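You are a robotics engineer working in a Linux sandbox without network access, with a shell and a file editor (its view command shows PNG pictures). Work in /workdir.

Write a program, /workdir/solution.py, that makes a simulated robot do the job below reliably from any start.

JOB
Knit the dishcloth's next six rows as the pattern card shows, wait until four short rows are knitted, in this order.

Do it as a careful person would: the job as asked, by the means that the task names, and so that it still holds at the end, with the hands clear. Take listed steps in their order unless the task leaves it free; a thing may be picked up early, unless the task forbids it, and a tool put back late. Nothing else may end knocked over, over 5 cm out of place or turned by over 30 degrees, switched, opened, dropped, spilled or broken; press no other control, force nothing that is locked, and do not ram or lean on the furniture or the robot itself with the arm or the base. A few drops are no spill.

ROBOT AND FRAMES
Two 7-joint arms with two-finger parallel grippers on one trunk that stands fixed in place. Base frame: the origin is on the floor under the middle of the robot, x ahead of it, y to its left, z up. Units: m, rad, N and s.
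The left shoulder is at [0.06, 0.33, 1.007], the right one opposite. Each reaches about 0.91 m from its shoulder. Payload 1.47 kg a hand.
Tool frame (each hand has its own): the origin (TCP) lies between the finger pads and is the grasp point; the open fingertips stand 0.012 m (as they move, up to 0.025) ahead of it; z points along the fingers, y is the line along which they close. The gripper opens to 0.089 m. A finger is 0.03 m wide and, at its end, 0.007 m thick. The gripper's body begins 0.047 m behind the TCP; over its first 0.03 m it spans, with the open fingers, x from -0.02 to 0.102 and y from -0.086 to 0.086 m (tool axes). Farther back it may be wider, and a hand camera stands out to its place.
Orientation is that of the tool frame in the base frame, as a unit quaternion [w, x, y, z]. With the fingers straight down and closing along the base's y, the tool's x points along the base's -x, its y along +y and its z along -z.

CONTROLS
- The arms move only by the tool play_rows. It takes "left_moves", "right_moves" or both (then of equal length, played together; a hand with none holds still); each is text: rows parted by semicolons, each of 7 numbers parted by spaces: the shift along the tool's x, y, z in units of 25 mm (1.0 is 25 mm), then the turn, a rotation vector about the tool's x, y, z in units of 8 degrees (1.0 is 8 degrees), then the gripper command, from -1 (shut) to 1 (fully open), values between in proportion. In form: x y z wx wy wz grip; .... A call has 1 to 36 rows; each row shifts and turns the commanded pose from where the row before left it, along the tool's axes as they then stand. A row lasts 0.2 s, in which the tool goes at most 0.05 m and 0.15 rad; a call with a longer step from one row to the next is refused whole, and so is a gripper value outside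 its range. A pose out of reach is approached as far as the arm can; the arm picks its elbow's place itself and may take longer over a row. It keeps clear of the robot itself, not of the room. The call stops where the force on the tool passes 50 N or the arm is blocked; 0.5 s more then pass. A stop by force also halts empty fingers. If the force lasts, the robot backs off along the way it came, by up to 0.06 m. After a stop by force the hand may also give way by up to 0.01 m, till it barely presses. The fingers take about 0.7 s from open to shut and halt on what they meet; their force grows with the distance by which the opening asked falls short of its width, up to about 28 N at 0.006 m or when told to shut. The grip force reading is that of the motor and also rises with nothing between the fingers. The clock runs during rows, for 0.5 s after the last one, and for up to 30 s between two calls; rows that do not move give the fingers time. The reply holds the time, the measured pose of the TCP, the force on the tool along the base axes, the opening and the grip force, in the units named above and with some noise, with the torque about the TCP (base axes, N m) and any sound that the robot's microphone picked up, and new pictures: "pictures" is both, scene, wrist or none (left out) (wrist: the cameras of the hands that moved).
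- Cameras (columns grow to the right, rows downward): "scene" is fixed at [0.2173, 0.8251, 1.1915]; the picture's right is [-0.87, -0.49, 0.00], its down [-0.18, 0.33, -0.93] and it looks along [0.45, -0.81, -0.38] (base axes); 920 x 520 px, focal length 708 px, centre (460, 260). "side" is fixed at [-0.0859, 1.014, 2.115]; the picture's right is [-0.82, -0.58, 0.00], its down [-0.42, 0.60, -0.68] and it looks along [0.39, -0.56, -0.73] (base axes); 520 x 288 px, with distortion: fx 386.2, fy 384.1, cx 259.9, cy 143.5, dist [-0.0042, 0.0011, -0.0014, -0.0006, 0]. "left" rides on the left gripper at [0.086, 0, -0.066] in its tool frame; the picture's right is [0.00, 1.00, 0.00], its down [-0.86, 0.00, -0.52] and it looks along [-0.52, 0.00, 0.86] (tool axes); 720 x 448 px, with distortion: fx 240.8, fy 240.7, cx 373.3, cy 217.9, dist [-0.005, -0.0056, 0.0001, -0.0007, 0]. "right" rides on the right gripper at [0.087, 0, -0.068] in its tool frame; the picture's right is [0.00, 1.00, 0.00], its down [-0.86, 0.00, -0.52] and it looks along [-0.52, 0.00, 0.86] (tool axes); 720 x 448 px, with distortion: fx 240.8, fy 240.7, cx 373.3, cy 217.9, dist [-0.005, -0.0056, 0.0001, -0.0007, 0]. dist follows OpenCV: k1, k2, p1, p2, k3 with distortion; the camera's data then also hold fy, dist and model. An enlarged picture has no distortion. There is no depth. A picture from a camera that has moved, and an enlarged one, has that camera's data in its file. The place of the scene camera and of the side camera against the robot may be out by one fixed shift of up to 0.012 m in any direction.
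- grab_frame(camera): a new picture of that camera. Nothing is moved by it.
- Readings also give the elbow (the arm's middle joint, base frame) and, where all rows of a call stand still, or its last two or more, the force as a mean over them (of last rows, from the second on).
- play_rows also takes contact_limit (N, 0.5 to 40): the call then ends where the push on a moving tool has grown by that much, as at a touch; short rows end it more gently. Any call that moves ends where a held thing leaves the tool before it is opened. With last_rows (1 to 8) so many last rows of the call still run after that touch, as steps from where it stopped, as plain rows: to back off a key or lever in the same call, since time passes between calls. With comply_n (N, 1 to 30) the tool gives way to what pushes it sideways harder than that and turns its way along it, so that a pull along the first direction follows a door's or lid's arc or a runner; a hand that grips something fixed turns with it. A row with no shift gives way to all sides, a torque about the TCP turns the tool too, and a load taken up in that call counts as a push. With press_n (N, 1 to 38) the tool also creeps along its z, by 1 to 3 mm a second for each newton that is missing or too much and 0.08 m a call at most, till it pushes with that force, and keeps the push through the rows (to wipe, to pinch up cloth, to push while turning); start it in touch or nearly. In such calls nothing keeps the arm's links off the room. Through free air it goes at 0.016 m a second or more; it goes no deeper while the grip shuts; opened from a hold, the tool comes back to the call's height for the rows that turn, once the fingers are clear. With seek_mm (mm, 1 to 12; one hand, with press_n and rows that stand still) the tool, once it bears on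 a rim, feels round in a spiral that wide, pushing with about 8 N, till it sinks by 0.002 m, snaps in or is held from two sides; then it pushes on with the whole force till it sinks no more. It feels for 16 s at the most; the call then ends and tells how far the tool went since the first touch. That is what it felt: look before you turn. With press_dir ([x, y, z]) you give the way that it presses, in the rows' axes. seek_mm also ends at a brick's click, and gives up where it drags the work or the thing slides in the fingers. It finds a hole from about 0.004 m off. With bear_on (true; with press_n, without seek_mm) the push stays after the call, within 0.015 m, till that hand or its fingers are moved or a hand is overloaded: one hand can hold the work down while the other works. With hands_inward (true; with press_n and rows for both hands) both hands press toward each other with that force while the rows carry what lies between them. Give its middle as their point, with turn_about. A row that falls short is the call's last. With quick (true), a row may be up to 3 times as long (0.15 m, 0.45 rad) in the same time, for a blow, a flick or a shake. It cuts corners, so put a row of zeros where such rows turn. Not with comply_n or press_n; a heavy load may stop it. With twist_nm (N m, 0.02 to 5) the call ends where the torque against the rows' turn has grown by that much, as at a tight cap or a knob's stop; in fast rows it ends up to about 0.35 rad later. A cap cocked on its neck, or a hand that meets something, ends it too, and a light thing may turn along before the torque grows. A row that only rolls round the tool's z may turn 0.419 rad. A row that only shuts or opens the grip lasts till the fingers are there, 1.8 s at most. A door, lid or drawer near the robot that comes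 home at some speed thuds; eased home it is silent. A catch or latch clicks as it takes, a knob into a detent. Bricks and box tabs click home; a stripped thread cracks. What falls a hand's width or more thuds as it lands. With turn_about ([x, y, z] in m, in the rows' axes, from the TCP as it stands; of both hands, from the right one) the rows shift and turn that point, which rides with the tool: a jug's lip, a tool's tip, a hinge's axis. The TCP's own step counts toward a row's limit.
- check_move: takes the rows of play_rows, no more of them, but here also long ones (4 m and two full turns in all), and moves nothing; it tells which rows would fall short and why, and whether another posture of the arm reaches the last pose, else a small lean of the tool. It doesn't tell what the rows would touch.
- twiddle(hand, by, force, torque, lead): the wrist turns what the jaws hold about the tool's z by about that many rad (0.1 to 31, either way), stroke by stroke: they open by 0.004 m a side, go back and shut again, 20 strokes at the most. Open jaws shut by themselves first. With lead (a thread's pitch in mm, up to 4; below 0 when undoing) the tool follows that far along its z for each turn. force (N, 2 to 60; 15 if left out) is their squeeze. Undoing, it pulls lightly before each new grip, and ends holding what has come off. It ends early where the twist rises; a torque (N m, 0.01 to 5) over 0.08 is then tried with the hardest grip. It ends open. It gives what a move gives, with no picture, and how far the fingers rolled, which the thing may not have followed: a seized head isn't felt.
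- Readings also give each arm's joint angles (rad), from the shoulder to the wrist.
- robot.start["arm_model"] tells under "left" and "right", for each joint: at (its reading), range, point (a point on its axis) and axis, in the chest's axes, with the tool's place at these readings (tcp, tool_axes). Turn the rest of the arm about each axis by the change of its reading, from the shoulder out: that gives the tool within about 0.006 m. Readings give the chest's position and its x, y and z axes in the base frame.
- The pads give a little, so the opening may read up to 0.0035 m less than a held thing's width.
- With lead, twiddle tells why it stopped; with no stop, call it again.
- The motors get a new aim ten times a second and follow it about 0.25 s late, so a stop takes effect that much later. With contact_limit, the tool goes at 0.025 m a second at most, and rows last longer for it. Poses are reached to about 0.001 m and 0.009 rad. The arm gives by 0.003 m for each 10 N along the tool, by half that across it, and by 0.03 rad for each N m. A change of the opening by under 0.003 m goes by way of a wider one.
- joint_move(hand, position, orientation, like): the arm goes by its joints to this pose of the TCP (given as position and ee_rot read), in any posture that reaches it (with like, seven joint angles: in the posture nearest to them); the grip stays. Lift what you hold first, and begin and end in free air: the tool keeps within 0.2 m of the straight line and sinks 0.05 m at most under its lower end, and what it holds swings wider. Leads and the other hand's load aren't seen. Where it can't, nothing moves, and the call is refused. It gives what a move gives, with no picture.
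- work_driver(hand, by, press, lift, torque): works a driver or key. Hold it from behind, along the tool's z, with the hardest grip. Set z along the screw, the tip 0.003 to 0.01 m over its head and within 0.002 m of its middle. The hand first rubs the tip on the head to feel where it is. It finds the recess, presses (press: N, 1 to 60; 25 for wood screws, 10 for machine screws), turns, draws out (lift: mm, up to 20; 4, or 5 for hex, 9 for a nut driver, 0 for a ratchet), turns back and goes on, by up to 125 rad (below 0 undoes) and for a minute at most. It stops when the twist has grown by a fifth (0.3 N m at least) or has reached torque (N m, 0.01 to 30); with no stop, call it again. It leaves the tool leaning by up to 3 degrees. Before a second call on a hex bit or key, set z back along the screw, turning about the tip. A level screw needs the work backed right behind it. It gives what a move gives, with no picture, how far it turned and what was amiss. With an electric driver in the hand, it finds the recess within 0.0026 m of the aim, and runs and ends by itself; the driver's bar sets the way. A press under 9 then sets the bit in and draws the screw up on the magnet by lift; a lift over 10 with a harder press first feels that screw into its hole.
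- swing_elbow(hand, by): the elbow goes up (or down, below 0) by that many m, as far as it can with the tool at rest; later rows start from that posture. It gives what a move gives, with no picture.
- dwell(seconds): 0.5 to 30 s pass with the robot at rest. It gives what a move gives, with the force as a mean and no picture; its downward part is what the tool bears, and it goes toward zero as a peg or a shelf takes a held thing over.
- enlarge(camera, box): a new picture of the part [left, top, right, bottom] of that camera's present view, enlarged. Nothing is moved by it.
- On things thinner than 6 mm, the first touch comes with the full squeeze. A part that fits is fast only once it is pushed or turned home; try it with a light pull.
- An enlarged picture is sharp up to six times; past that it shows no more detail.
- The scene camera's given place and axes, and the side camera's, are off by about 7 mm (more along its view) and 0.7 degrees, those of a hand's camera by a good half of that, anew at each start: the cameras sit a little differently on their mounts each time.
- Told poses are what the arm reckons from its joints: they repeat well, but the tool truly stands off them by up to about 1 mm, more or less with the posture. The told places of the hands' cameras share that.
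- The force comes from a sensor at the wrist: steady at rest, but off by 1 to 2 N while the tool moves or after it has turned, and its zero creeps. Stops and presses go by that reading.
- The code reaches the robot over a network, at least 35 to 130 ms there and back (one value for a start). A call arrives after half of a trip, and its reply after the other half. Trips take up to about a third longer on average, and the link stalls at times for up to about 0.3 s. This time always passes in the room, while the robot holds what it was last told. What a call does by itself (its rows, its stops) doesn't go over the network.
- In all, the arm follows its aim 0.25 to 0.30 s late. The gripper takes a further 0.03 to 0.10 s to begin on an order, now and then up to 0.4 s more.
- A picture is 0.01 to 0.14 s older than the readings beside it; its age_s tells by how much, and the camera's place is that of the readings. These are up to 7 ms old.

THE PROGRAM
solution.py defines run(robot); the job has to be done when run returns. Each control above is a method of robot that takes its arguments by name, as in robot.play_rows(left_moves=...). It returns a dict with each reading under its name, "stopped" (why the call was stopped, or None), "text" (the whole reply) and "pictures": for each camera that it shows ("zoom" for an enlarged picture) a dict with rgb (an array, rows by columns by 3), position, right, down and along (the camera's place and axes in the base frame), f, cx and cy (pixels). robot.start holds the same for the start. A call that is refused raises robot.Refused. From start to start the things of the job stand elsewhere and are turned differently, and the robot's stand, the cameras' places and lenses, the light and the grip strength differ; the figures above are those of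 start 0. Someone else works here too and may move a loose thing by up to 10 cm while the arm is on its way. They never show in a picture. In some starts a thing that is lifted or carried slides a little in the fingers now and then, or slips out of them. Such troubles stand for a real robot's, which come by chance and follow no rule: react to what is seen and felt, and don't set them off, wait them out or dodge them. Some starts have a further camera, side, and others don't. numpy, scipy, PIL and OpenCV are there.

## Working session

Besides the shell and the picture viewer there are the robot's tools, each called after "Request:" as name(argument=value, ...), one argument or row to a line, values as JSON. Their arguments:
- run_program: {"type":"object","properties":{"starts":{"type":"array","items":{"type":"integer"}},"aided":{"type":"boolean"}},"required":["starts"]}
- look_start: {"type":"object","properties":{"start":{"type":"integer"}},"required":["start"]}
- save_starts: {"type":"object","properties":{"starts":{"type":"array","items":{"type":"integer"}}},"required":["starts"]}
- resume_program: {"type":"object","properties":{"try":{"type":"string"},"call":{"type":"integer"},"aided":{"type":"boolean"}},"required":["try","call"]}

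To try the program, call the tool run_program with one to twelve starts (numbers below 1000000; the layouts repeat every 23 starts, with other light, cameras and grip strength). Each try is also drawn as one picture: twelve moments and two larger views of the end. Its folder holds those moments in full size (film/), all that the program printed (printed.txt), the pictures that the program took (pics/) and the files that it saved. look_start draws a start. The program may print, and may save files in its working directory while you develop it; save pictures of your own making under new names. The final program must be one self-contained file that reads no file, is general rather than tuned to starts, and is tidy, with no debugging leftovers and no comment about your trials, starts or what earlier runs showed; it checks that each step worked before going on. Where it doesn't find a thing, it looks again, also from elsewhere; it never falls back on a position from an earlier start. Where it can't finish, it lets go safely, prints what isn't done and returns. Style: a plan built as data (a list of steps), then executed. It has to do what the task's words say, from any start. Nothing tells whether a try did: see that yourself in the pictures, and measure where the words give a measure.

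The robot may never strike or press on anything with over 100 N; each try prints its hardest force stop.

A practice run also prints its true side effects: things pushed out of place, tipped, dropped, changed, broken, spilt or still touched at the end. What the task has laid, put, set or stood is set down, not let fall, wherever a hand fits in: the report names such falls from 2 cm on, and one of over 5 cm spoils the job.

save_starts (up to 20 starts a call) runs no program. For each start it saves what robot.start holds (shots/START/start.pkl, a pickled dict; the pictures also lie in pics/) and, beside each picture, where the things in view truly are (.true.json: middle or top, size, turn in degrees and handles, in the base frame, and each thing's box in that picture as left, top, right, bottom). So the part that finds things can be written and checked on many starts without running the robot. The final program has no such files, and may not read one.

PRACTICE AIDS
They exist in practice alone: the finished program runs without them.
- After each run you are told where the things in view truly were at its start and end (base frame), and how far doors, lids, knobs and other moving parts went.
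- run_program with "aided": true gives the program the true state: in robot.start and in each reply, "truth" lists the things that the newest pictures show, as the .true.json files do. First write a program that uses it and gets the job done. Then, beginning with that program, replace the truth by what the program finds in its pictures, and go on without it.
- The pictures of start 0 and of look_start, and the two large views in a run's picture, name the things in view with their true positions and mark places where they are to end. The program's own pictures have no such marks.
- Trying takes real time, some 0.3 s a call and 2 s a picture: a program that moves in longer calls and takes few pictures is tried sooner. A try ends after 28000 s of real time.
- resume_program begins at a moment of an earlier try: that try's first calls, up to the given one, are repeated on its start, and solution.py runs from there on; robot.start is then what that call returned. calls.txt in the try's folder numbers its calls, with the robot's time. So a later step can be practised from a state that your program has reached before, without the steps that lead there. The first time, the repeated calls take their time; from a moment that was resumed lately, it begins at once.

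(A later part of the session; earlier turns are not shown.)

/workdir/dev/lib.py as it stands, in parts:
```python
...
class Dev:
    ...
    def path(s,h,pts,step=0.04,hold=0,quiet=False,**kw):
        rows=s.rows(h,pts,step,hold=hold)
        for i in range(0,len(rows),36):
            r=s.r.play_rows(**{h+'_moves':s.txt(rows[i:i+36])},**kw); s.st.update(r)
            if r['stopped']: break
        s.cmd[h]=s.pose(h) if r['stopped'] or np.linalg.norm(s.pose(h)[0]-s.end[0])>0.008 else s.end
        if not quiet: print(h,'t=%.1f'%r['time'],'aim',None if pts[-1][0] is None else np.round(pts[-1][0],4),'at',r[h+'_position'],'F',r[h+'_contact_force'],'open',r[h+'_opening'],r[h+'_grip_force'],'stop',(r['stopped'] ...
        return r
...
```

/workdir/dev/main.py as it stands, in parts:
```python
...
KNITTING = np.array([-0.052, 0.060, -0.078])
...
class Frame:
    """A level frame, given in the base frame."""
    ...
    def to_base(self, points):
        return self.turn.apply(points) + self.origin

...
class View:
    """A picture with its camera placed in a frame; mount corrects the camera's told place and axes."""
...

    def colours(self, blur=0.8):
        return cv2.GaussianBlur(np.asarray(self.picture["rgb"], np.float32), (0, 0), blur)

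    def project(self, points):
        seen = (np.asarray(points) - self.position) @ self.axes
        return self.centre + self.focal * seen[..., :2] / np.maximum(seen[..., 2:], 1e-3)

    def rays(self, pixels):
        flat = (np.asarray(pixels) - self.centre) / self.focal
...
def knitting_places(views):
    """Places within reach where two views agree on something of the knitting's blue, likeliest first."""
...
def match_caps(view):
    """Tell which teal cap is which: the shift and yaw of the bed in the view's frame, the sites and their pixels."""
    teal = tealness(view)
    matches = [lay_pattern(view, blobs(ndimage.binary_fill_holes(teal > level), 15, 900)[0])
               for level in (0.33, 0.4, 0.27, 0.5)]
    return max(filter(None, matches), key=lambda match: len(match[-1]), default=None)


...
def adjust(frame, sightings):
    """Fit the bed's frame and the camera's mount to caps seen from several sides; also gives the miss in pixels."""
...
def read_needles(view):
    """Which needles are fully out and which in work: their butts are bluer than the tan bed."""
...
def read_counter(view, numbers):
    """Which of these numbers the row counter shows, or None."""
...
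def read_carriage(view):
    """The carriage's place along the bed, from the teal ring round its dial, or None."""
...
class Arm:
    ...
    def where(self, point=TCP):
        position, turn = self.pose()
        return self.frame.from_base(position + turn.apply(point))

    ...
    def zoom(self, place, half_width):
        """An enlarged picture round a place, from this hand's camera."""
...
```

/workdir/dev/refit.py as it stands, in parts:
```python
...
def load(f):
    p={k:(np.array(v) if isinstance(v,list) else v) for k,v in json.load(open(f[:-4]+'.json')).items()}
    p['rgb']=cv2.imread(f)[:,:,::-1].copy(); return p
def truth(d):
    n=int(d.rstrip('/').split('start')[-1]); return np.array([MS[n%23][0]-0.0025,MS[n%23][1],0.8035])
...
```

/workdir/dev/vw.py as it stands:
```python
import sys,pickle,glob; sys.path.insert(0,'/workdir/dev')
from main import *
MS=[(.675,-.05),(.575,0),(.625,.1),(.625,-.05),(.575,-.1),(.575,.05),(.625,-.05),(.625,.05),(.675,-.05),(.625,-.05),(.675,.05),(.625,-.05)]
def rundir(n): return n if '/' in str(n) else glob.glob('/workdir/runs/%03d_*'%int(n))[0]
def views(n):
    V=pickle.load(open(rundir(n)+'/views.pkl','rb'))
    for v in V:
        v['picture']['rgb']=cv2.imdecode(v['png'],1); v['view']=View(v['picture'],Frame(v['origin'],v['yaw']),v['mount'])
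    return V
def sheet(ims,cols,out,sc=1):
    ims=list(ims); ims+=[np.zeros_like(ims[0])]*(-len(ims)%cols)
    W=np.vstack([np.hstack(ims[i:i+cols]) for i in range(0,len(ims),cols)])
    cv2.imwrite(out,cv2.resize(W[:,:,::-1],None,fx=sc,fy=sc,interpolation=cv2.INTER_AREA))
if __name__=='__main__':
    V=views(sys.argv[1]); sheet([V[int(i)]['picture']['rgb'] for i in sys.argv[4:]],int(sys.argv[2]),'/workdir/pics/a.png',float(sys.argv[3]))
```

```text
truly, parts that move: fourteenth left needle slides from 0 (shut) to 70 (open) mm: 69.5 at the start, 22.2 to 69.5 on the way, 22.2 at the end; thirteenth left needle slides from 0 (shut) to 70 (open) mm: 69.5 at the start, 22.3 to 69.5 on the way, 22.4 at the end; twelfth left needle slides from 0 (shut) to 70 (open) mm: 69.5 at the start, 22.3 to 69.5 on the way, 22.4 at the end; eleventh left needle slides from 0 (shut) to 70 (open) mm: 69.5 at the start, 22.3 to 69.5 on the way, 22.4 at the end; stitch dial turns from 0 (shut) to 240 (open) degrees: 120 at the start, 120 to 120 on the way, 120 at the end; tenth left needle slides from 0 (shut) to 70 (open) mm: 69.5 at the start, 22.3 to 69.5 on the way, 22.3 at the end; ninth left needle slides from 0 (shut) to 70 (open) mm: 69.5 at the start, 22.3 to 69.5 on the way, 22.4 at the end; carriage handle turns from 0 (shut) to 80 (open) degrees: 0 at the start, 0 to 0 on the way, 0 at the end
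Rows 30 to 35 are knitted.

start 215: the program ran to its end; ended at 295 s after 146 calls; force stops 0; side effects: none; picture: runs/037_start215/film.png
truly, at the start (base frame, m): knitting machine middle [0.675, -0.05, 0.736], turned -90.0 degrees; stitch dial middle [0.651, 0.226, 0.834], turned to 120.0 degrees (shut 0.0, open 240.0); fourteenth left needle middle [0.636, 0.038, 0.795], slid to 0.0695 (shut 0.0, open 0.07); carriage handle middle [0.687, 0.226, 0.861], turned to 0.0 degrees (shut 0.0, open 80.0); thirteenth left needle middle [0.636, 0.031, 0.795], slid to 0.0695 (shut 0.0, open 0.07); twelfth left needle middle [0.636, 0.025, 0.795], slid to 0.0695 (shut 0.0, open 0.07); carriage middle [0.644, 0.226, 0.813], slid to -0.276 (shut -0.44, open 0.44); eleventh left needle middle [0.636, 0.018, 0.795], slid to 0.0695 (shut 0.0, open 0.07); tenth left needle middle [0.636, 0.012, 0.795], slid to 0.0695 (shut 0.0, open 0.07); ninth left needle middle [0.636, 0.005, 0.795], slid to 0.0695 (shut 0.0, open 0.07); eighth left needle middle [0.636, -0.001, 0.795], slid to 0.0695 (shut 0.0, open 0.07); seventh left needle middle [0.636, -0.008, 0.795], slid to 0.0695 (shut 0.0, open 0.07); sixth left needle middle [0.636, -0.014, 0.795], slid to 0.0695 (shut 0.0, open 0.07); fifth left needle middle [0.636, -0.021, 0.795], slid to 0.0695 (shut 0.0, open 0.07); right hold lever middle [0.687, 0.147, 0.805], slid to 0.0 (shut 0.0, open 0.013); fourth left needle middle [0.636, -0.027, 0.795], slid to 0.0695 (shut 0.0, open 0.07)
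truly, at the end (base frame, m): knitting machine middle [0.675, -0.05, 0.736], turned -90.0 degrees; stitch dial middle [0.651, 0.228, 0.834], turned to 120.0 degrees (shut 0.0, open 240.0); carriage middle [0.644, 0.228, 0.813], slid to -0.2786 (shut -0.44, open 0.44); carriage handle middle [0.687, 0.228, 0.861], turned to 0.0 degrees (shut 0.0, open 80.0); left hold lever middle [0.687, 0.307, 0.805], slid to 0.0 (shut 0.0, open 0.013); left slip lever middle [0.713, 0.327, 0.816], slid to 0.0 (shut 0.0, open 0.013); sixty-first left needle middle [0.706, 0.343, 0.795], slid to 0.0 (shut 0.0, open 0.07); sixtieth left needle middle [0.706, 0.337, 0.795], slid to 0.0 (shut 0.0, open 0.07); sixty-second left needle middle [0.706, 0.35, 0.795], slid to 0.0 (shut 0.0, open 0.07); fifty-ninth left needle middle [0.706, 0.33, 0.795], slid to 0.0 (shut 0.0, open 0.07); sixty-third left needle middle [0.706, 0.356, 0.795], slid to 0.0 (shut 0.0, open 0.07); fifty-eighth left needle middle [0.706, 0.324, 0.795], slid to 0.0 (shut 0.0, open 0.07); sixty-fourth left needle middle [0.706, 0.363, 0.795], slid to 0.0 (shut 0.0, open 0.07); fifty-fourth right needle middle [0.705, -0.398, 0.795], slid to 0.0 (shut 0.0, open 0.07); fifty-fifth right needle middle [0.705, -0.404, 0.795], slid to 0.0 (shut 0.0, open 0.07); fifty-third right needle middle [0.705, -0.391, 0.795], slid to 0.0 (shut 0.0, open 0.07)
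truly, parts that move: stitch dial turns from 0 (shut) to 240 (open) degrees: 120 at the start, 120 to 120 on the way, 120 at the end; fourteenth left needle slides from 0 (shut) to 70 (open) mm: 69.5 at the start, 22.2 to 69.5 on the way, 22.3 at the end; carriage handle turns from 0 (shut) to 80 (open) degrees: 0 at the start, 0 to 0 on the way, 0 at the end; thirteenth left needle slides from 0 (shut) to 70 (open) mm: 69.5 at the start, 22.3 to 69.5 on the way, 22.3 at the end; twelfth left needle slides from 0 (shut) to 70 (open) mm: 69.5 at the start, 22.3 to 69.5 on the way, 22.3 at the end; carriage slides from -440 (shut) to 440 (open) mm: -276 at the start, -278.6 to 229.2 on the way, -278.6 at the end; eleventh left needle slides from 0 (shut) to 70 (open) mm: 69.5 at the start, 22.2 to 69.5 on the way, 22.5 at the end; tenth left needle slides from 0 (shut) to 70 (open) mm: 69.5 at the start, 22.3 to 69.5 on the way, 22.4 at the end
Rows 30 to 35 are knitted.

start 216: the program ran to its end; ended at 288 s after 146 calls; force stops 0; side effects: none; picture: runs/037_start216/film.png
truly, at the start (base frame, m): knitting machine middle [0.625, -0.05, 0.736], turned -90.0 degrees; stitch dial middle [0.601, 0.226, 0.834], turned to 120.0 degrees (shut 0.0, open 240.0); carriage handle middle [0.637, 0.226, 0.861], turned to 0.0 degrees (shut 0.0, open 80.0); carriage middle [0.594, 0.226, 0.813], slid to -0.276 (shut -0.44, open 0.44); right hold lever middle [0.637, 0.147, 0.805], slid to 0.0 (shut 0.0, open 0.013); fourteenth left needle middle [0.586, 0.038, 0.795], slid to 0.0695 (shut 0.0, open 0.07); thirteenth left needle middle [0.586, 0.031, 0.795], slid to 0.0695 (shut 0.0, open 0.07); twelfth left needle middle [0.586, 0.025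, 0.795], slid to 0.0695 (shut 0.0, open 0.07); eleventh left needle middle [0.586, 0.018, 0.795], slid to 0.0695 (shut 0.0, open 0.07); right slip lever middle [0.663, 0.127, 0.816], slid to 0.0 (shut 0.0, open 0.013); tenth left needle middle [0.586, 0.012, 0.795], slid to 0.0695 (shut 0.0, open 0.07); ninth left needle middle [0.586, 0.005, 0.795], slid to 0.0695 (shut 0.0, open 0.07); eighth left needle middle [0.586, -0.001, 0.795], slid to 0.0695 (shut 0.0, open 0.07); twenty-sixth left needle middle [0.656, 0.116, 0.795], slid to 0.0 (shut 0.0, open 0.07); twenty-fifth left needle middle [0.656, 0.109, 0.795], slid to 0.0 (shut 0.0, open 0.07); seventh left needle middle [0.586, -0.008, 0.795], slid to 0.0695 (shut 0.0, open 0.07)
truly, at the end (base frame, m): knitting machine middle [0.625, -0.05, 0.736], turned -90.0 degrees; stitch dial middle [0.601, 0.228, 0.834], turned to 120.0 degrees (shut 0.0, open 240.0); carriage middle [0.594, 0.228, 0.813], slid to -0.2781 (shut -0.44, open 0.44); carriage handle middle [0.637, 0.228, 0.861], turned to 0.0 degrees (shut 0.0, open 80.0); left hold lever middle [0.637, 0.307, 0.805], slid to 0.0 (shut 0.0, open 0.013); left slip lever middle [0.663, 0.327, 0.816], slid to 0.0 (shut 0.0, open 0.013); fifty-fourth right needle middle [0.655, -0.398, 0.795], slid to 0.0 (shut 0.0, open 0.07); fifty-fifth right needle middle [0.655, -0.404, 0.795], slid to 0.0 (shut 0.0, open 0.07); fifty-third right needle middle [0.655, -0.391, 0.795], slid to 0.0 (shut 0.0, open 0.07); fifty-sixth right needle middle [0.655, -0.411, 0.795], slid to 0.0 (shut 0.0, open 0.07); fifty-second right needle middle [0.655, -0.385, 0.795], slid to 0.0 (shut 0.0, open 0.07); fifty-seventh right needle middle [0.655, -0.417, 0.795], slid to 0.0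 (shut 0.0, open 0.07); fifty-first right needle middle [0.655, -0.378, 0.795], slid to 0.0 (shut 0.0, open 0.07); fifty-eighth right needle middle [0.655, -0.424, 0.795], slid to 0.0 (shut 0.0, open 0.07); fiftieth right needle middle [0.655, -0.372, 0.795], slid to 0.0 (shut 0.0, open 0.07); fifty-ninth right needle middle [0.655, -0.43, 0.795], slid to 0.0 (shut 0.0, open 0.07)
truly, parts that move: stitch dial turns from 0 (shut) to 240 (open) degrees: 120 at the start, 120 to 120 on the way, 120 at the end; carriage handle turns from 0 (shut) to 80 (open) degrees: 0 at the start, 0 to 0 on the way, 0 at the end; carriage slides from -440 (shut) to 440 (open) mm: -276 at the start, -278.1 to 230.8 on the way, -278.1 at the end; right hold lever slides from 0 (shut) to 13 (open) mm: 0 at the start, 0 to 13 on the way, -0 at the end; fourteenth left needle slides from 0 (shut) to 70 (open) mm: 69.5 at the start, 22.3 to 69.5 on the way, 22.3 at the end; thirteenth left needle slides from 0 (shut) to 70 (open) mm: 69.5 at the start, 22.3 to 69.5 on the way, 22.3 at the end; twelfth left needle slides from 0 (shut) to 70 (open) mm: 69.5 at the start, 22.3 to 69.5 on the way, 22.3 at the end; eleventh left needle slides from 0 (shut) to 70 (open) mm: 69.5 at the start, 22.3 to 69.5 on the way, 22.4 at the end
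Rows 30 to 35 are knitted.

start 217: the program ran to its end; ended at 76 s after 57 calls; force stops 0; side effects: none; picture: runs/037_start217/film.png
truly, at the start (base frame, m): knitting machine middle [0.675, 0.05, 0.736], turned -90.0 degrees; fourteenth left needle middle [0.636, 0.138, 0.795], slid to 0.0695 (shut 0.0, open 0.07); thirteenth left needle middle [0.636, 0.131, 0.795], slid to 0.0695 (shut 0.0, open 0.07); twelfth left needle middle [0.636, 0.125, 0.795], slid to 0.0695 (shut 0.0, open 0.07); stitch dial middle [0.651, 0.326, 0.834], turned to 120.0 degrees (shut 0.0, open 240.0); eleventh left needle middle [0.636, 0.118, 0.795], slid to 0.0695 (shut 0.0, open 0.07); tenth left needle middle [0.636, 0.112, 0.795], slid to 0.0695 (shut 0.0, open 0.07); ninth left needle middle [0.636, 0.105, 0.795], slid to 0.0695 (shut 0.0, open 0.07); eighth left needle middle [0.636, 0.099, 0.795], slid to 0.0695 (shut 0.0, open 0.07); carriage middle [0.644, 0.326, 0.813], slid to -0.276 (shut -0.44, open 0.44); carriage handle middle [0.687, 0.326, 0.861], turned to 0.0 degrees (shut 0.0, open 80.0); seventh left needle middle [0.636, 0.092, 0.795], slid to 0.0695 (shut 0.0, open 0.07); sixth left needle middle [0.636, 0.086, 0.795], slid to 0.0695 (shut 0.0, open 0.07); right hold lever middle [0.687, 0.247, 0.805], slid to 0.0 (shut 0.0, open 0.013); fifth left needle middle [0.636, 0.079, 0.795], slid to 0.0695 (shut 0.0, open 0.07); fourth left needle middle [0.636, 0.073, 0.795], slid to 0.0695 (shut 0.0, open 0.07)
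truly, at the end (base frame, m): knitting machine middle [0.675, 0.05, 0.736], turned -90.0 degrees; first left needle middle [0.636, 0.053, 0.795], slid to 0.0695 (shut 0.0, open 0.07); second left needle middle [0.636, 0.06, 0.795], slid to 0.0695 (shut 0.0, open 0.07); third left needle middle [0.636, 0.066, 0.795], slid to 0.0695 (shut 0.0, open 0.07); fourth left needle middle [0.636, 0.073, 0.795], slid to 0.0695 (shut 0.0, open 0.07); fifth left needle middle [0.636, 0.079, 0.795], slid to 0.0695 (shut 0.0, open 0.07); sixth left needle middle [0.636, 0.086, 0.795], slid to 0.0695 (shut 0.0, open 0.07); seventh left needle middle [0.636, 0.092, 0.795], slid to 0.0695 (shut 0.0, open 0.07); eighth left needle middle [0.636, 0.099, 0.795], slid to 0.0695 (shut 0.0, open 0.07); ninth left needle middle [0.636, 0.105, 0.795], slid to 0.0695 (shut 0.0, open 0.07); tenth left needle middle [0.636, 0.112, 0.795], slid to 0.0695 (shut 0.0, open 0.07); eleventh left needle middle [0.636, 0.118, 0.795], slid to 0.0695 (shut 0.0, open 0.07); twelfth left needle middle [0.636, 0.125, 0.795], slid to 0.0695 (shut 0.0, open 0.07); thirteenth left needle middle [0.636, 0.131, 0.795], slid to 0.0695 (shut 0.0, open 0.07); fourteenth left needle middle [0.636, 0.138, 0.795], slid to 0.0695 (shut 0.0, open 0.07); fifteenth left needle latch middle [0.627, 0.144, 0.79], turned to 165.0 degrees (shut 14.0, open 172.0)
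truly, parts that move: fourteenth left needle slides from 0 (shut) to 70 (open) mm: 69.5 at the start, 69.5 to 69.5 on the way, 69.5 at the end; thirteenth left needle slides from 0 (shut) to 70 (open) mm: 69.5 at the start, 69.5 to 69.5 on the way, 69.5 at the end; twelfth left needle slides from 0 (shut) to 70 (open) mm: 69.5 at the start, 69.5 to 69.5 on the way, 69.5 at the end; stitch dial turns from 0 (shut) to 240 (open) degrees: 120 at the start, 120 to 120 on the way, 120 at the end; eleventh left needle slides from 0 (shut) to 70 (open) mm: 69.5 at the start, 69.5 to 69.5 on the way, 69.5 at the end; tenth left needle slides from 0 (shut) to 70 (open) mm: 69.5 at the start, 69.5 to 69.5 on the way, 69.5 at the end; ninth left needle slides from 0 (shut) to 70 (open) mm: 69.5 at the start, 69.5 to 69.5 on the way, 69.5 at the end; eighth left needle slides from 0 (shut) to 70 (open) mm: 69.5 at the start, 69.5 to 69.5 on the way, 69.5 at the end
Stopped at 'find the machine': the needle bed is not to be seen.
Not done: find the machine; last needle out; right hold lever to II; knit across, row 30; knit back, row 31; right hold lever to I; two needles out at the right; knit across, short row 32; knit back, short row 33; two more needles out at the right; knit across, short row 34; knit back, short row 35; hands clear

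start 218: the program ran to its end; ended at 295 s after 146 calls; force stops 0; side effects: none; picture: runs/037_start218/film.png
truly, at the start (base frame, m): knitting machine middle [0.625, -0.05, 0.736], turned -90.0 degrees; stitch dial middle [0.601, 0.226, 0.834], turned to 120.0 degrees (shut 0.0, open 240.0); carriage handle middle [0.637, 0.226, 0.861], turned to 0.0 degrees (shut 0.0, open 80.0); fourteenth left needle middle [0.586, 0.038, 0.795], slid to 0.0695 (shut 0.0, open 0.07); thirteenth left needle middle [0.586, 0.031, 0.795], slid to 0.0695 (shut 0.0, open 0.07); carriage middle [0.594, 0.226, 0.813], slid to -0.276 (shut -0.44, open 0.44); twelfth left needle middle [0.586, 0.025, 0.795], slid to 0.0695 (shut 0.0, open 0.07); eleventh left needle middle [0.586, 0.018, 0.795], slid to 0.0695 (shut 0.0, open 0.07); tenth left needle middle [0.586, 0.012, 0.795], slid to 0.0695 (shut 0.0, open 0.07); ninth left needle middle [0.586, 0.005, 0.795], slid to 0.0695 (shut 0.0, open 0.07); eighth left needle middle [0.586, -0.001, 0.795], slid to 0.0695 (shut 0.0, open 0.07); right hold lever middle [0.637, 0.147, 0.805], slid to 0.0 (shut 0.0, open 0.013); seventh left needle middle [0.586, -0.008, 0.795], slid to 0.0695 (shut 0.0, open 0.07); sixth left needle middle [0.586, -0.014, 0.795], slid to 0.0695 (shut 0.0, open 0.07); right slip lever middle [0.663, 0.127, 0.816], slid to 0.0 (shut 0.0, open 0.013); fifth left needle middle [0.586, -0.021, 0.795], slid to 0.0695 (shut 0.0, open 0.07)
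truly, at the end (base frame, m): knitting machine middle [0.625, -0.05, 0.736], turned -90.0 degrees; stitch dial middle [0.601, 0.228, 0.834], turned to 120.0 degrees (shut 0.0, open 240.0); carriage middle [0.594, 0.228, 0.813], slid to -0.2778 (shut -0.44, open 0.44); carriage handle middle [0.637, 0.228, 0.861], turned to 0.0 degrees (shut 0.0, open 80.0); left hold lever middle [0.637, 0.306, 0.805], slid to 0.0 (shut 0.0, open 0.013); left slip lever middle [0.663, 0.326, 0.816], slid to 0.0 (shut 0.0, open 0.013); sixty-first left needle middle [0.656, 0.343, 0.795], slid to 0.0 (shut 0.0, open 0.07); sixtieth left needle middle [0.656, 0.337, 0.795], slid to 0.0 (shut 0.0, open 0.07); sixty-second left needle middle [0.656, 0.35, 0.795], slid to 0.0 (shut 0.0, open 0.07); fifty-ninth left needle middle [0.656, 0.33, 0.795], slid to 0.0 (shut 0.0, open 0.07); sixty-third left needle middle [0.656, 0.356, 0.795], slid to 0.0 (shut 0.0, open 0.07); fifty-eighth left needle middle [0.656, 0.324, 0.795], slid to 0.0 (shut 0.0, open 0.07); fifty-fourth right needle middle [0.655, -0.398, 0.795], slid to 0.0 (shut 0.0, open 0.07); fifty-fifth right needle middle [0.655, -0.404, 0.795], slid to 0.0 (shut 0.0, open 0.07); fifty-third right needle middle [0.655, -0.391, 0.795], slid to 0.0 (shut 0.0, open 0.07); sixty-fourth left needle middle [0.656, 0.363, 0.795], slid to 0.0 (shut 0.0, open 0.07)
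truly, parts that move: stitch dial turns from 0 (shut) to 240 (open) degrees: 120 at the start, 120 to 120 on the way, 120 at the end; carriage handle turns from 0 (shut) to 80 (open) degrees: 0 at the start, 0 to 0 on the way, 0 at the end; fourteenth left needle slides from 0 (shut) to 70 (open) mm: 69.5 at the start, 22.3 to 69.5 on the way, 22.4 at the end; thirteenth left needle slides from 0 (shut) to 70 (open) mm: 69.5 at the start, 22.2 to 69.5 on the way, 22.3 at the end; carriage slides from -440 (shut) to 440 (open) mm: -276 at the start, -277.8 to 230.4 on the way, -277.8 at the end; twelfth left needle slides from 0 (shut) to 70 (open) mm: 69.5 at the start, 22.3 to 69.5 on the way, 22.4 at the end; eleventh left needle slides from 0 (shut) to 70 (open) mm: 69.5 at the start, 22.3 to 69.5 on the way, 22.3 at the end; tenth left needle slides from 0 (shut) to 70 (open) mm: 69.5 at the start, 22.3 to 69.5 on the way, 22.3 at the end
Rows 30 to 35 are knitted.

start 219: the program ran to its end; ended at 293 s after 147 calls; force stops 0; side effects: none; picture: runs/037_start219/film.png
truly, at the start (base frame, m): knitting machine middle [0.625, -0.1, 0.736], turned -90.0 degrees; stitch dial middle [0.601, 0.176, 0.834], turned to 120.0 degrees (shut 0.0, open 240.0); carriage handle middle [0.637, 0.176, 0.861], turned to 0.0 degrees (shut 0.0, open 80.0); carriage middle [0.594, 0.176, 0.813], slid to -0.276 (shut -0.44, open 0.44); right hold lever middle [0.637, 0.097, 0.805], slid to 0.0 (shut 0.0, open 0.013); left hold lever middle [0.637, 0.254, 0.805], slid to 0.0 (shut 0.0, open 0.013); right slip lever middle [0.663, 0.077, 0.816], slid to 0.0 (shut 0.0, open 0.013); fourteenth left needle middle [0.586, -0.012, 0.795], slid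 to 0.0695 (shut 0.0, open 0.07); thirteenth left needle middle [0.586, -0.019, 0.795], slid to 0.0695 (shut 0.0, open 0.07); twelfth left needle middle [0.586, -0.025, 0.795], slid to 0.0695 (shut 0.0, open 0.07); eleventh left needle middle [0.586, -0.032, 0.795], slid to 0.0695 (shut 0.0, open 0.07); left slip lever middle [0.663, 0.274, 0.816], slid to 0.0 (shut 0.0, open 0.013); first left needle middle [0.586, -0.097, 0.795], slid to 0.0695 (shut 0.0, open 0.07); tenth left needle middle [0.586, -0.038, 0.795], slid to 0.0695 (shut 0.0, open 0.07); second left needle middle [0.586, -0.09, 0.795], slid to 0.0695 (shut 0.0, open 0.07); third left needle middle [0.586, -0.084, 0.795], slid to 0.0695 (shut 0.0, open 0.07)
truly, at the end (base frame, m): knitting machine middle [0.625, -0.1, 0.736], turned -90.0 degrees; stitch dial middle [0.601, 0.175, 0.834], turned to 120.0 degrees (shut 0.0, open 240.0); carriage middle [0.594, 0.175, 0.813], slid to -0.2754 (shut -0.44, open 0.44); carriage handle middle [0.637, 0.175, 0.861], turned to 0.0 degrees (shut 0.0, open 80.0); left hold lever middle [0.637, 0.254, 0.805], slid to 0.0 (shut 0.0, open 0.013); left slip lever middle [0.663, 0.274, 0.816], slid to 0.0 (shut 0.0, open 0.013); fifty-fourth right needle middle [0.655, -0.448, 0.795], slid to 0.0 (shut 0.0, open 0.07); fifty-fifth right needle middle [0.655, -0.454, 0.795], slid to 0.0 (shut 0.0, open 0.07); fifty-third right needle middle [0.655, -0.441, 0.795], slid to 0.0 (shut 0.0, open 0.07); fifty-sixth right needle middle [0.655, -0.461, 0.795], slid to 0.0 (shut 0.0, open 0.07); fifty-second right needle middle [0.655, -0.435, 0.795], slid to 0.0 (shut 0.0, open 0.07); fifty-seventh right needle middle [0.655, -0.467, 0.795], slid to 0.0 (shut 0.0, open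 0.07); sixty-fourth left needle middle [0.656, 0.313, 0.795], slid to 0.0 (shut 0.0, open 0.07); fifty-first right needle middle [0.655, -0.428, 0.795], slid to 0.0 (shut 0.0, open 0.07); fifty-eighth right needle middle [0.655, -0.474, 0.795], slid to 0.0 (shut 0.0, open 0.07); sixty-fifth left needle middle [0.656, 0.319, 0.795], slid to 0.0 (shut 0.0, open 0.07)
truly, parts that move: stitch dial turns from 0 (shut) to 240 (open) degrees: 120 at the start, 120 to 120 on the way, 120 at the end; carriage handle turns from 0 (shut) to 80 (open) degrees: 0 at the start, 0 to 0 on the way, 0 at the end; carriage slides from -440 (shut) to 440 (open) mm: -276 at the start, -276 to 230.6 on the way, -275.4 at the end; right hold lever slides from 0 (shut) to 13 (open) mm: 0 at the start, 0 to 13 on the way, -0 at the end; left hold lever slides from 0 (shut) to 13 (open) mm: 0 at the start, 0 to 0 on the way, 0 at the end; right slip lever slides from 0 (shut) to 13 (open) mm: 0 at the start, 0 to 0 on the way, 0 at the end; fourteenth left needle slides from 0 (shut) to 70 (open) mm: 69.5 at the start, 22.3 to 69.5 on the way, 22.4 at the end; thirteenth left needle slides from 0 (shut) to 70 (open) mm: 69.5 at the start, 22.3 to 69.5 on the way, 22.3 at the end
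Rows 30 to 35 are knitted.

start 220: the program ran to its end; ended at 296 s after 147 calls; force stops 0; side effects: none; picture: runs/037_start220/film.png
truly, at the start (base frame, m): knitting machine middle [0.675, -0.05, 0.736], turned -90.0 degrees; stitch dial middle [0.651, 0.226, 0.834], turned to 120.0 degrees (shut 0.0, open 240.0); carriage middle [0.644, 0.226, 0.813], slid to -0.276 (shut -0.44, open 0.44); carriage handle middle [0.687, 0.226, 0.861], turned to 0.0 degrees (shut 0.0, open 80.0); fourteenth left needle middle [0.636, 0.038, 0.795], slid to 0.0695 (shut 0.0, open 0.07); thirteenth left needle middle [0.636, 0.031, 0.795], slid to 0.0695 (shut 0.0, open 0.07); twelfth left needle middle [0.636, 0.025, 0.795], slid to 0.0695 (shut 0.0, open 0.07); eleventh left needle middle [0.636, 0.018, 0.795], slid to 0.0695 (shut 0.0, open 0.07); thirty-fifth right needle middle [0.706, -0.274, 0.795], slid to 0.0 (shut 0.0, open 0.07); thirty-fourth right needle middle [0.706, -0.268, 0.795], slid to 0.0 (shut 0.0, open 0.07); thirty-sixth right needle middle [0.706, -0.281, 0.795], slid to 0.0 (shut 0.0, open 0.07); thirty-third right needle middle [0.706, -0.261, 0.795], slid to 0.0 (shut 0.0, open 0.07); tenth left needle middle [0.636, 0.012, 0.795], slid to 0.0695 (shut 0.0, open 0.07); thirty-seventh right needle middle [0.706, -0.287, 0.795], slid to 0.0 (shut 0.0, open 0.07); thirty-second right needle middle [0.706, -0.255, 0.795], slid to 0.0 (shut 0.0, open 0.07); thirty-eighth right needle middle [0.705, -0.294, 0.795], slid to 0.0 (shut 0.0, open 0.07)
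truly, at the end (base frame, m): knitting machine middle [0.675, -0.05, 0.736], turned -90.0 degrees; stitch dial middle [0.651, 0.227, 0.834], turned to 120.0 degrees (shut 0.0, open 240.0); carriage middle [0.644, 0.227, 0.813], slid to -0.2772 (shut -0.44, open 0.44); carriage handle middle [0.687, 0.227, 0.861], turned to 0.0 degrees (shut 0.0, open 80.0); left hold lever middle [0.687, 0.306, 0.805], slid to 0.0 (shut 0.0, open 0.013); left slip lever middle [0.713, 0.326, 0.816], slid to 0.0 (shut 0.0, open 0.013); sixtieth left needle middle [0.706, 0.337, 0.795], slid to 0.0 (shut 0.0, open 0.07); sixty-first left needle middle [0.706, 0.343, 0.795], slid to 0.0 (shut 0.0, open 0.07); fifty-ninth left needle middle [0.706, 0.33, 0.795], slid to 0.0 (shut 0.0, open 0.07); sixty-second left needle middle [0.706, 0.35, 0.795], slid to 0.0 (shut 0.0, open 0.07); fifty-eighth left needle middle [0.706, 0.324, 0.795], slid to 0.0 (shut 0.0, open 0.07); sixty-third left needle middle [0.706, 0.356, 0.795], slid to 0.0 (shut 0.0, open 0.07); sixty-fourth left needle middle [0.706, 0.363, 0.795], slid to 0.0 (shut 0.0, open 0.07); fifty-fourth right needle middle [0.705, -0.398, 0.795], slid to 0.0 (shut 0.0, open 0.07); fifty-fifth right needle middle [0.705, -0.404, 0.795], slid to 0.0 (shut 0.0, open 0.07); fifty-third right needle middle [0.705, -0.391, 0.795], slid to 0.0 (shut 0.0, open 0.07)
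truly, parts that move: stitch dial turns from 0 (shut) to 240 (open) degrees: 120 at the start, 120 to 120 on the way, 120 at the end; carriage slides from -440 (shut) to 440 (open) mm: -276 at the start, -277.2 to 228.6 on the way, -277.2 at the end; carriage handle turns from 0 (shut) to 80 (open) degrees: 0 at the start, 0 to 0 on the way, 0 at the end; fourteenth left needle slides from 0 (shut) to 70 (open) mm: 69.5 at the start, 22.2 to 69.5 on the way, 22.3 at the end; thirteenth left needle slides from 0 (shut) to 70 (open) mm: 69.5 at the start, 22.3 to 69.5 on the way, 22.3 at the end; twelfth left needle slides from 0 (shut) to 70 (open) mm: 69.5 at the start, 22.3 to 69.5 on the way, 22.4 at the end; eleventh left needle slides from 0 (shut) to 70 (open) mm: 69.5 at the start, 22.3 to 69.5 on the way, 22.5 at the end; thirty-fifth right needle slides from 0 (shut) to 70 (open) mm: 0 at the start, 0 to 0 on the way, 0 at the end
Rows 30 to 35 are knitted.

start 221: the program ran to its end; ended at 292 s after 147 calls; force stops 0; side effects: none; picture: runs/037_start221/film.png
truly, at the start (base frame, m): knitting machine middle [0.675, 0.05, 0.736], turned -90.0 degrees; stitch dial middle [0.651, 0.326, 0.834], turned to 120.0 degrees (shut 0.0, open 240.0); fourteenth left needle middle [0.636, 0.138, 0.795], slid to 0.0695 (shut 0.0, open 0.07); thirteenth left needle middle [0.636, 0.131, 0.795], slid to 0.0695 (shut 0.0, open 0.07); carriage middle [0.644, 0.326, 0.813], slid to -0.276 (shut -0.44, open 0.44); twelfth left needle middle [0.636, 0.125, 0.795], slid to 0.0695 (shut 0.0, open 0.07); eleventh left needle middle [0.636, 0.118, 0.795], slid to 0.0695 (shut 0.0, open 0.07); carriage handle middle [0.687, 0.326, 0.861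], turned to 0.0 degrees (shut 0.0, open 80.0); tenth left needle middle [0.636, 0.112, 0.795], slid to 0.0695 (shut 0.0, open 0.07); ninth left needle middle [0.636, 0.105, 0.795], slid to 0.0695 (shut 0.0, open 0.07); eighth left needle middle [0.636, 0.099, 0.795], slid to 0.0695 (shut 0.0, open 0.07); seventh left needle middle [0.636, 0.092, 0.795], slid to 0.0695 (shut 0.0, open 0.07); sixth left needle middle [0.636, 0.086, 0.795], slid to 0.0695 (shut 0.0, open 0.07); fifth left needle middle [0.636, 0.079, 0.795], slid to 0.0695 (shut 0.0, open 0.07); fourth left needle middle [0.636, 0.073, 0.795], slid to 0.0695 (shut 0.0, open 0.07); right hold lever middle [0.687, 0.247, 0.805], slid to 0.0 (shut 0.0, open 0.013)
truly, at the end (base frame, m): knitting machine middle [0.675, 0.05, 0.736], turned -90.0 degrees; stitch dial middle [0.651, 0.326, 0.834], turned to 120.0 degrees (shut 0.0, open 240.0); carriage middle [0.644, 0.326, 0.813], slid to -0.2762 (shut -0.44, open 0.44); carriage handle middle [0.687, 0.326, 0.861], turned to 0.0 degrees (shut 0.0, open 80.0); left hold lever middle [0.687, 0.405, 0.805], slid to 0.0 (shut 0.0, open 0.013); left slip lever middle [0.713, 0.425, 0.816], slid to 0.0 (shut 0.0, open 0.013); fifty-fourth right needle middle [0.706, -0.298, 0.795], slid to 0.0 (shut 0.0, open 0.07); fifty-fifth right needle middle [0.706, -0.304, 0.795], slid to 0.0 (shut 0.0, open 0.07); fifty-third right needle middle [0.706, -0.291, 0.795], slid to 0.0 (shut 0.0, open 0.07); fifty-sixth right needle middle [0.706, -0.311, 0.795], slid to 0.0 (shut 0.0, open 0.07); fifty-second right needle middle [0.706, -0.285, 0.795], slid to 0.0 (shut 0.0, open 0.07); fifty-seventh right needle middle [0.706, -0.317, 0.795], slid to 0.0 (shut 0.0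, open 0.07); fifty-first right needle middle [0.706, -0.278, 0.795], slid to 0.0 (shut 0.0, open 0.07); fifty-eighth right needle middle [0.706, -0.324, 0.795], slid to 0.0 (shut 0.0, open 0.07); fiftieth right needle middle [0.706, -0.272, 0.795], slid to 0.0 (shut 0.0, open 0.07); fifty-ninth right needle middle [0.706, -0.33, 0.795], slid to 0.0 (shut 0.0, open 0.07)
truly, parts that move: stitch dial turns from 0 (shut) to 240 (open) degrees: 120 at the start, 120 to 120 on the way, 120 at the end; fourteenth left needle slides from 0 (shut) to 70 (open) mm: 69.5 at the start, 22.3 to 69.5 on the way, 22.3 at the end; thirteenth left needle slides from 0 (shut) to 70 (open) mm: 69.5 at the start, 22.3 to 69.5 on the way, 22.3 at the end; carriage slides from -440 (shut) to 440 (open) mm: -276 at the start, -276.5 to 231.3 on the way, -276.2 at the end; twelfth left needle slides from 0 (shut) to 70 (open) mm: 69.5 at the start, 22.3 to 69.5 on the way, 22.3 at the end; eleventh left needle slides from 0 (shut) to 70 (open) mm: 69.5 at the start, 22.2 to 69.5 on the way, 22.4 at the end; carriage handle turns from 0 (shut) to 80 (open) degrees: 0 at the start, 0 to 0 on the way, 0 at the end; tenth left needle slides from 0 (shut) to 70 (open) mm: 69.5 at the start, 22.3 to 69.5 on the way, 22.4 at the end
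Rows 30 to 35 are knitted.

start 222: the program ran to its end; ended at 291 s after 146 calls; force stops 0; side effects: none; picture: runs/037_start222/film.png
truly, at the start (base frame, m): knitting machine middle [0.575, -0.05, 0.736], turned -90.0 degrees; thirty-sixth right needle middle [0.606, -0.281, 0.795], slid to 0.0 (shut 0.0, open 0.07); thirty-fifth right needle middle [0.606, -0.274, 0.795], slid to 0.0 (shut 0.0, open 0.07); thirty-seventh right needle middle [0.606, -0.287, 0.795], slid to 0.0 (shut 0.0, open 0.07); thirty-fourth right needle middle [0.606, -0.268, 0.795], slid to 0.0 (shut 0.0, open 0.07); thirty-eighth right needle middle [0.605, -0.294, 0.795], slid to 0.0 (shut 0.0, open 0.07); thirty-third right needle middle [0.606, -0.261, 0.795], slid to 0.0 (shut 0.0, open 0.07); thirty-ninth right needle middle [0.605, -0.3, 0.795], slid to 0.0 (shut 0.0, open 0.07); thirty-second right needle middle [0.606, -0.255, 0.795], slid to 0.0 (shut 0.0, open 0.07); fortieth right needle middle [0.605, -0.307, 0.795], slid to 0.0 (shut 0.0, open 0.07); thirty-first right needle middle [0.606, -0.248, 0.795], slid to 0.0 (shut 0.0, open 0.07); forty-first right needle middle [0.605, -0.313, 0.795], slid to 0.0 (shut 0.0, open 0.07); thirtieth right needle middle [0.606, -0.242, 0.795], slid to 0.0 (shut 0.0, open 0.07); forty-second right needle middle [0.605, -0.32, 0.795], slid to 0.0 (shut 0.0, open 0.07); twenty-ninth right needle middle [0.606, -0.235, 0.795], slid to 0.0 (shut 0.0, open 0.07); forty-third right needle middle [0.605, -0.326, 0.795], slid to 0.0 (shut 0.0, open 0.07)
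truly, at the end (base frame, m): knitting machine middle [0.575, -0.05, 0.736], turned -90.0 degrees; stitch dial middle [0.551, 0.226, 0.834], turned to 120.0 degrees (shut 0.0, open 240.0); carriage middle [0.544, 0.226, 0.813], slid to -0.2759 (shut -0.44, open 0.44); carriage handle middle [0.587, 0.226, 0.861], turned to 0.0 degrees (shut 0.0, open 80.0); left hold lever middle [0.587, 0.304, 0.805], slid to 0.0 (shut 0.0, open 0.013); left slip lever middle [0.613, 0.324, 0.816], slid to 0.0 (shut 0.0, open 0.013); fifty-fourth right needle middle [0.605, -0.398, 0.795], slid to 0.0 (shut 0.0, open 0.07); fifty-fifth right needle middle [0.605, -0.404, 0.795], slid to 0.0 (shut 0.0, open 0.07); fifty-third right needle middle [0.605, -0.391, 0.795], slid to 0.0 (shut 0.0, open 0.07); fifty-sixth right needle middle [0.605, -0.411, 0.795], slid to 0.0 (shut 0.0, open 0.07); fifty-second right needle middle [0.605, -0.385, 0.795], slid to 0.0 (shut 0.0, open 0.07); fifty-seventh right needle middle [0.605, -0.417, 0.795], slid to 0.0 (shut 0.0, open 0.07); fifty-first right needle middle [0.605, -0.378, 0.795], slid to 0.0 (shut 0.0, open 0.07); fifty-eighth right needle middle [0.605, -0.424, 0.795], slid to 0.0 (shut 0.0, open 0.07); fiftieth right needle middle [0.605, -0.372, 0.795], slid to 0.0 (shut 0.0, open 0.07); fifty-ninth right needle middle [0.605, -0.43, 0.795], slid to 0.0 (shut 0.0, open 0.07)
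truly, parts that move: thirty-sixth right needle slides from 0 (shut) to 70 (open) mm: 0 at the start, 0 to 0 on the way, 0 at the end; thirty-fifth right needle slides from 0 (shut) to 70 (open) mm: 0 at the start, 0 to 0 on the way, 0 at the end; thirty-seventh right needle slides from 0 (shut) to 70 (open) mm: 0 at the start, 0 to 0 on the way, 0 at the end; thirty-fourth right needle slides from 0 (shut) to 70 (open) mm: 0 at the start, 0 to 0 on the way, 0 at the end; thirty-eighth right needle slides from 0 (shut) to 70 (open) mm: 0 at the start, 0 to 0 on the way, 0 at the end; thirty-third right needle slides from 0 (shut) to 70 (open) mm: 0 at the start, 0 to 0 on the way, 0 at the end; thirty-ninth right needle slides from 0 (shut) to 70 (open) mm: 0 at the start, 0 to 0 on the way, 0 at the end; thirty-second right needle slides from 0 (shut) to 70 (open) mm: 0 at the start, 0 to 0 on the way, 0 at the end
Rows 30 to 35 are knitted.
```

```bash
cd /workdir && python - <<'E'
import sys; sys.path.insert(0,'dev')
from refit import *
from vw import sheet
d='runs/037_start217'; fr=Frame(truth(d)); S=[];ims=[]
for f in sorted(glob.glob(d+'/pics/*zoom.png')):
    p=load(f); m=match_caps(View(p,fr)); S.append(None if m is None else (p,m[2],m[3])); ims.append(p['rgb'])
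    print(f[-12:],p['position']*1000,p['age_s'],None if m is None else (m[0]*1000,len(m[2])),end=' ')
    if len(S)>2 and all(S[-3:]):
        b,mm,miss=adjust(fr,S[-3:]); print((b.origin-fr.origin)*1000,mm*1000,'%.2f'%miss,end='')
    print()
sheet(ims[:4],2,'pics/a.png',0.8)
E
```

```text
011_zoom.png [ 408.3   59.  1060.4] 0.019 None 
013_zoom.png [ 428.    29.1 1025.6] 0.022 None 
019_zoom.png [ 455.9  102.5 1002.6] 0.03 None 
022_zoom.png [475.2  72.3 967.5] 0.039 None 
028_zoom.png [ 431.   108.7 1034.1] 0.029 None 
030_zoom.png [ 450.3   79.4 1000.7] 0.028 None 
042_zoom.png [ 451.8   96.6 1014.1] 0.038 None 
044_zoom.png [471.3  66.3 980.1] 0.031 None 
050_zoom.png [ 399.8   35.2 1068.4] 0.029 None 
053_zoom.png [ 420.     5.4 1034.6] 0.022 None 
065_zoom.png [ 412.3   67.7 1056.4] 0.05 None 
067_zoom.png [ 432.5   38.5 1022.2] 0.042 None 
```

View /workdir/pics/a.png

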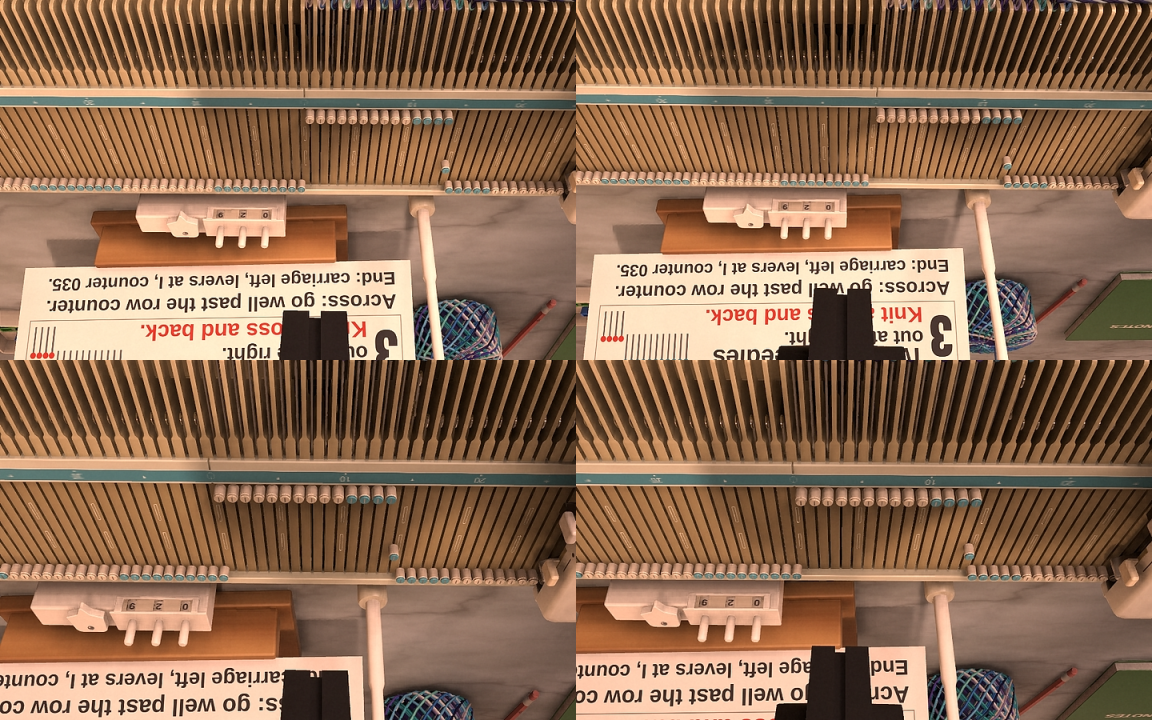

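```bash
cd /workdir/dev && cp main.py main_v3.py && python - <<'E'
s=open('main.py').read()
s=s.replace('''    def colours(self, blur=0.8):
        return cv2.GaussianBlur(np.asarray(self.picture["rgb"], np.float32), (0, 0), blur)
''','''    def colours(self, blur=0.8):
        """The picture smoothed, and balanced so that its bright parts, short of burnt-out ones, are grey."""
        rgb = cv2.GaussianBlur(np.asarray(self.picture["rgb"], np.float32), (0, 0), blur)
        pixels = rgb[::3, ::3].reshape(-1, 3) + 1
        brightness = np.where(pixels.max(1) < 248, pixels.min(1), 0)
        bright = pixels[brightness >= np.percentile(brightness, 85)]
        return rgb / np.median(bright / bright[:, 1:2], axis=0)
''')
open('main.py','w').write(s)
E
cat > regress.py <<'E'
from refit import *
import main, main_v3
from multiprocessing import Pool
cv2.setNumThreads(1)
D=[d for d in sorted(glob.glob('/workdir/runs/0*')) if d.split('/')[-1][:3] in ('028','030','031','036','037')]
CASTS=[(1,1,1),(1.15,0.95,0.8),(0.85,1,1.15),(0.92,1.05,0.88)]
def cast(p,c): q=dict(p); q['rgb']=np.clip(p['rgb']*np.array(c),0,255).astype(np.uint8); return q
def one(d):
    fs=sorted(glob.glob(d+'/pics/*zoom.png')); P=[load(f) for f in fs]; fr=Frame(truth(d)); bad=[]
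    full=len(P)>=29
    G=[load(glob.glob(d+'/pics/00[3-6]_%s.png'%c)[0]) for c in ('left','right','scene')]
    if full:
        S=[(p,*main_v3.match_caps(View(p,fr))[2:]) for p in P[1:4]]; b,m,_=adjust(fr,S)
    errs=[]
    for name in sys.argv[1:]:
      M=globals()[name]
      for ci,c in enumerate(CASTS):
        pl=M.knitting_places([M.View(cast(p,c),Frame()) for p in G]); e=[np.abs(x-KNITTING-fr.origin).max() for x in pl]
        if not e or e[0]>0.025: bad.append((name,ci,'place' if not e or min(e)>0.04 else 'place1st'))
        R=[M.match_caps(M.View(cast(p,c),fr)) for p in P[:4]]
        if not all(R): bad.append((name,ci,'caps'))
        if not full: continue
        if all(R):
            b2,_,miss=adjust(fr,[(p,*r[2:]) for p,r in zip(P[1:4],R[1:])]); sp=[0.055,0.05,0]; errs.append((name,ci,*((b2.to_base(sp)-fr.to_base(sp))*1000),miss))
        for i,y in {5:.276,7:.276,8:-.23,11:.277,14:.277,16:-.23,19:.277,23:-.23,26:.277}.items():
            r=M.read_carriage(M.View(cast(P[i],c),b,m))
            if r is None or abs(r-y)>(0.0022 if i<8 else 0.005): bad.append((name,ci,'car'))
        for i,w in {4:'o'*14+'w',6:'o'*15,9:'w'*15,15:'oo'+'w'*13,27:'oooo'+'w'*11}.items():
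            if ''.join(x[0] for x in M.read_needles(M.View(cast(P[i],c),b,m)).values())!='e'*6+w+'e'*5: bad.append((name,ci,'needles'))
        for i,n in {10:30,13:31,18:32,21:33,25:34,28:35}.items():
            if M.read_counter(M.View(cast(P[i],c),b,m),(n-1,n))!=n: bad.append((name,ci,'counter'))
    return bad,errs
if __name__=='__main__':
    with Pool(2) as P: R=P.map(one,D)
    T={}
    for d,(bad,_) in zip(D,R):
        for k in bad: T.setdefault(k,[]).append(int(d.split('start')[-1]))
    print(len(D),'runs')
    for k in sorted(T): print(k,len(T[k]),T[k][:8])
    for name in sys.argv[1:]:
        for ci in range(len(CASTS)):
            E=np.array([e[2:] for _,es in R for e in es if e[:2]==(name,ci)]); print(name,ci,len(E),'mean',E.mean(0),'sd',E.std(0),'max',abs(E).max(0))
E
time OMP_NUM_THREADS=1 python regress.py main_v3 main
```

```text
54 runs
('main', 0, 'car') 1 [94]
('main', 0, 'place1st') 2 [16, 18]
('main', 1, 'car') 34 [100, 100, 100, 92, 94, 94, 97, 100]
('main', 1, 'place1st') 3 [143, 16, 18]
('main', 2, 'place1st') 7 [97, 143, 16, 18, 19, 200, 202]
('main', 3, 'place1st') 3 [143, 16, 18]
('main_v3', 0, 'caps') 1 [217]
('main_v3', 0, 'place1st') 2 [208, 217]
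('main_v3', 1, 'caps') 53 [100, 102, 92, 93, 94, 96, 97, 99]
('main_v3', 1, 'car') 433 [100, 100, 100, 100, 100, 100, 100, 100]
('main_v3', 1, 'place') 27 [100, 94, 97, 99, 100, 139, 141, 142]
('main_v3', 1, 'place1st') 11 [102, 93, 96, 145, 93, 15, 201, 202]
('main_v3', 2, 'caps') 9 [102, 145, 148, 93, 15, 16, 18, 21]
('main_v3', 2, 'car') 210 [102, 102, 102, 102, 102, 102, 102, 102]
('main_v3', 2, 'place') 4 [16, 18, 21, 220]
('main_v3', 2, 'place1st') 22 [100, 102, 93, 96, 97, 100, 142, 143]
('main_v3', 3, 'caps') 1 [217]
('main_v3', 3, 'place') 4 [139, 211, 217, 219]
('main_v3', 3, 'place1st') 13 [93, 99, 145, 93, 15, 17, 22, 200]
main_v3 0 51 mean [ 0.3 -0.  -0.2  0.3] sd [0.7 0.6 0.8 0.1] max [2.7 1.3 2.7 0.6]
main_v3 1 1 mean [ 1.6  1.4 -1.6  0.6] sd [0. 0. 0. 0.] max [1.6 1.4 1.6 0.6]
main_v3 2 42 mean [ 2.2 -0.6  0.3  0.3] sd [11.2  3.5  3.5  0.6] max [73.5 22.5 22.6  4. ]
main_v3 3 51 mean [ 0.3 -0.  -0.2  0.3] sd [0.7 0.6 0.7 0.1] max [2.6 1.3 2.6 0.6]
main 0 51 mean [ 0.4 -0.  -0.2  0.3] sd [0.7 0.6 0.8 0.1] max [2.7 1.3 2.5 0.6]
main 1 51 mean [ 0.4 -0.  -0.2  0.3] sd [0.7 0.6 0.8 0.1] max [2.7 1.3 2.5 0.6]
main 2 51 mean [ 0.4 -0.1 -0.2  0.3] sd [0.7 0.6 0.8 0.1] max [2.7 1.3 2.6 0.6]
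main 3 51 mean [ 0.4 -0.  -0.2  0.3] sd [0.7 0.6 0.8 0.1] max [2.7 1.3 2.6 0.6]
real	4m8.318s
user	8m2.888s
sys	0m2.261s
```

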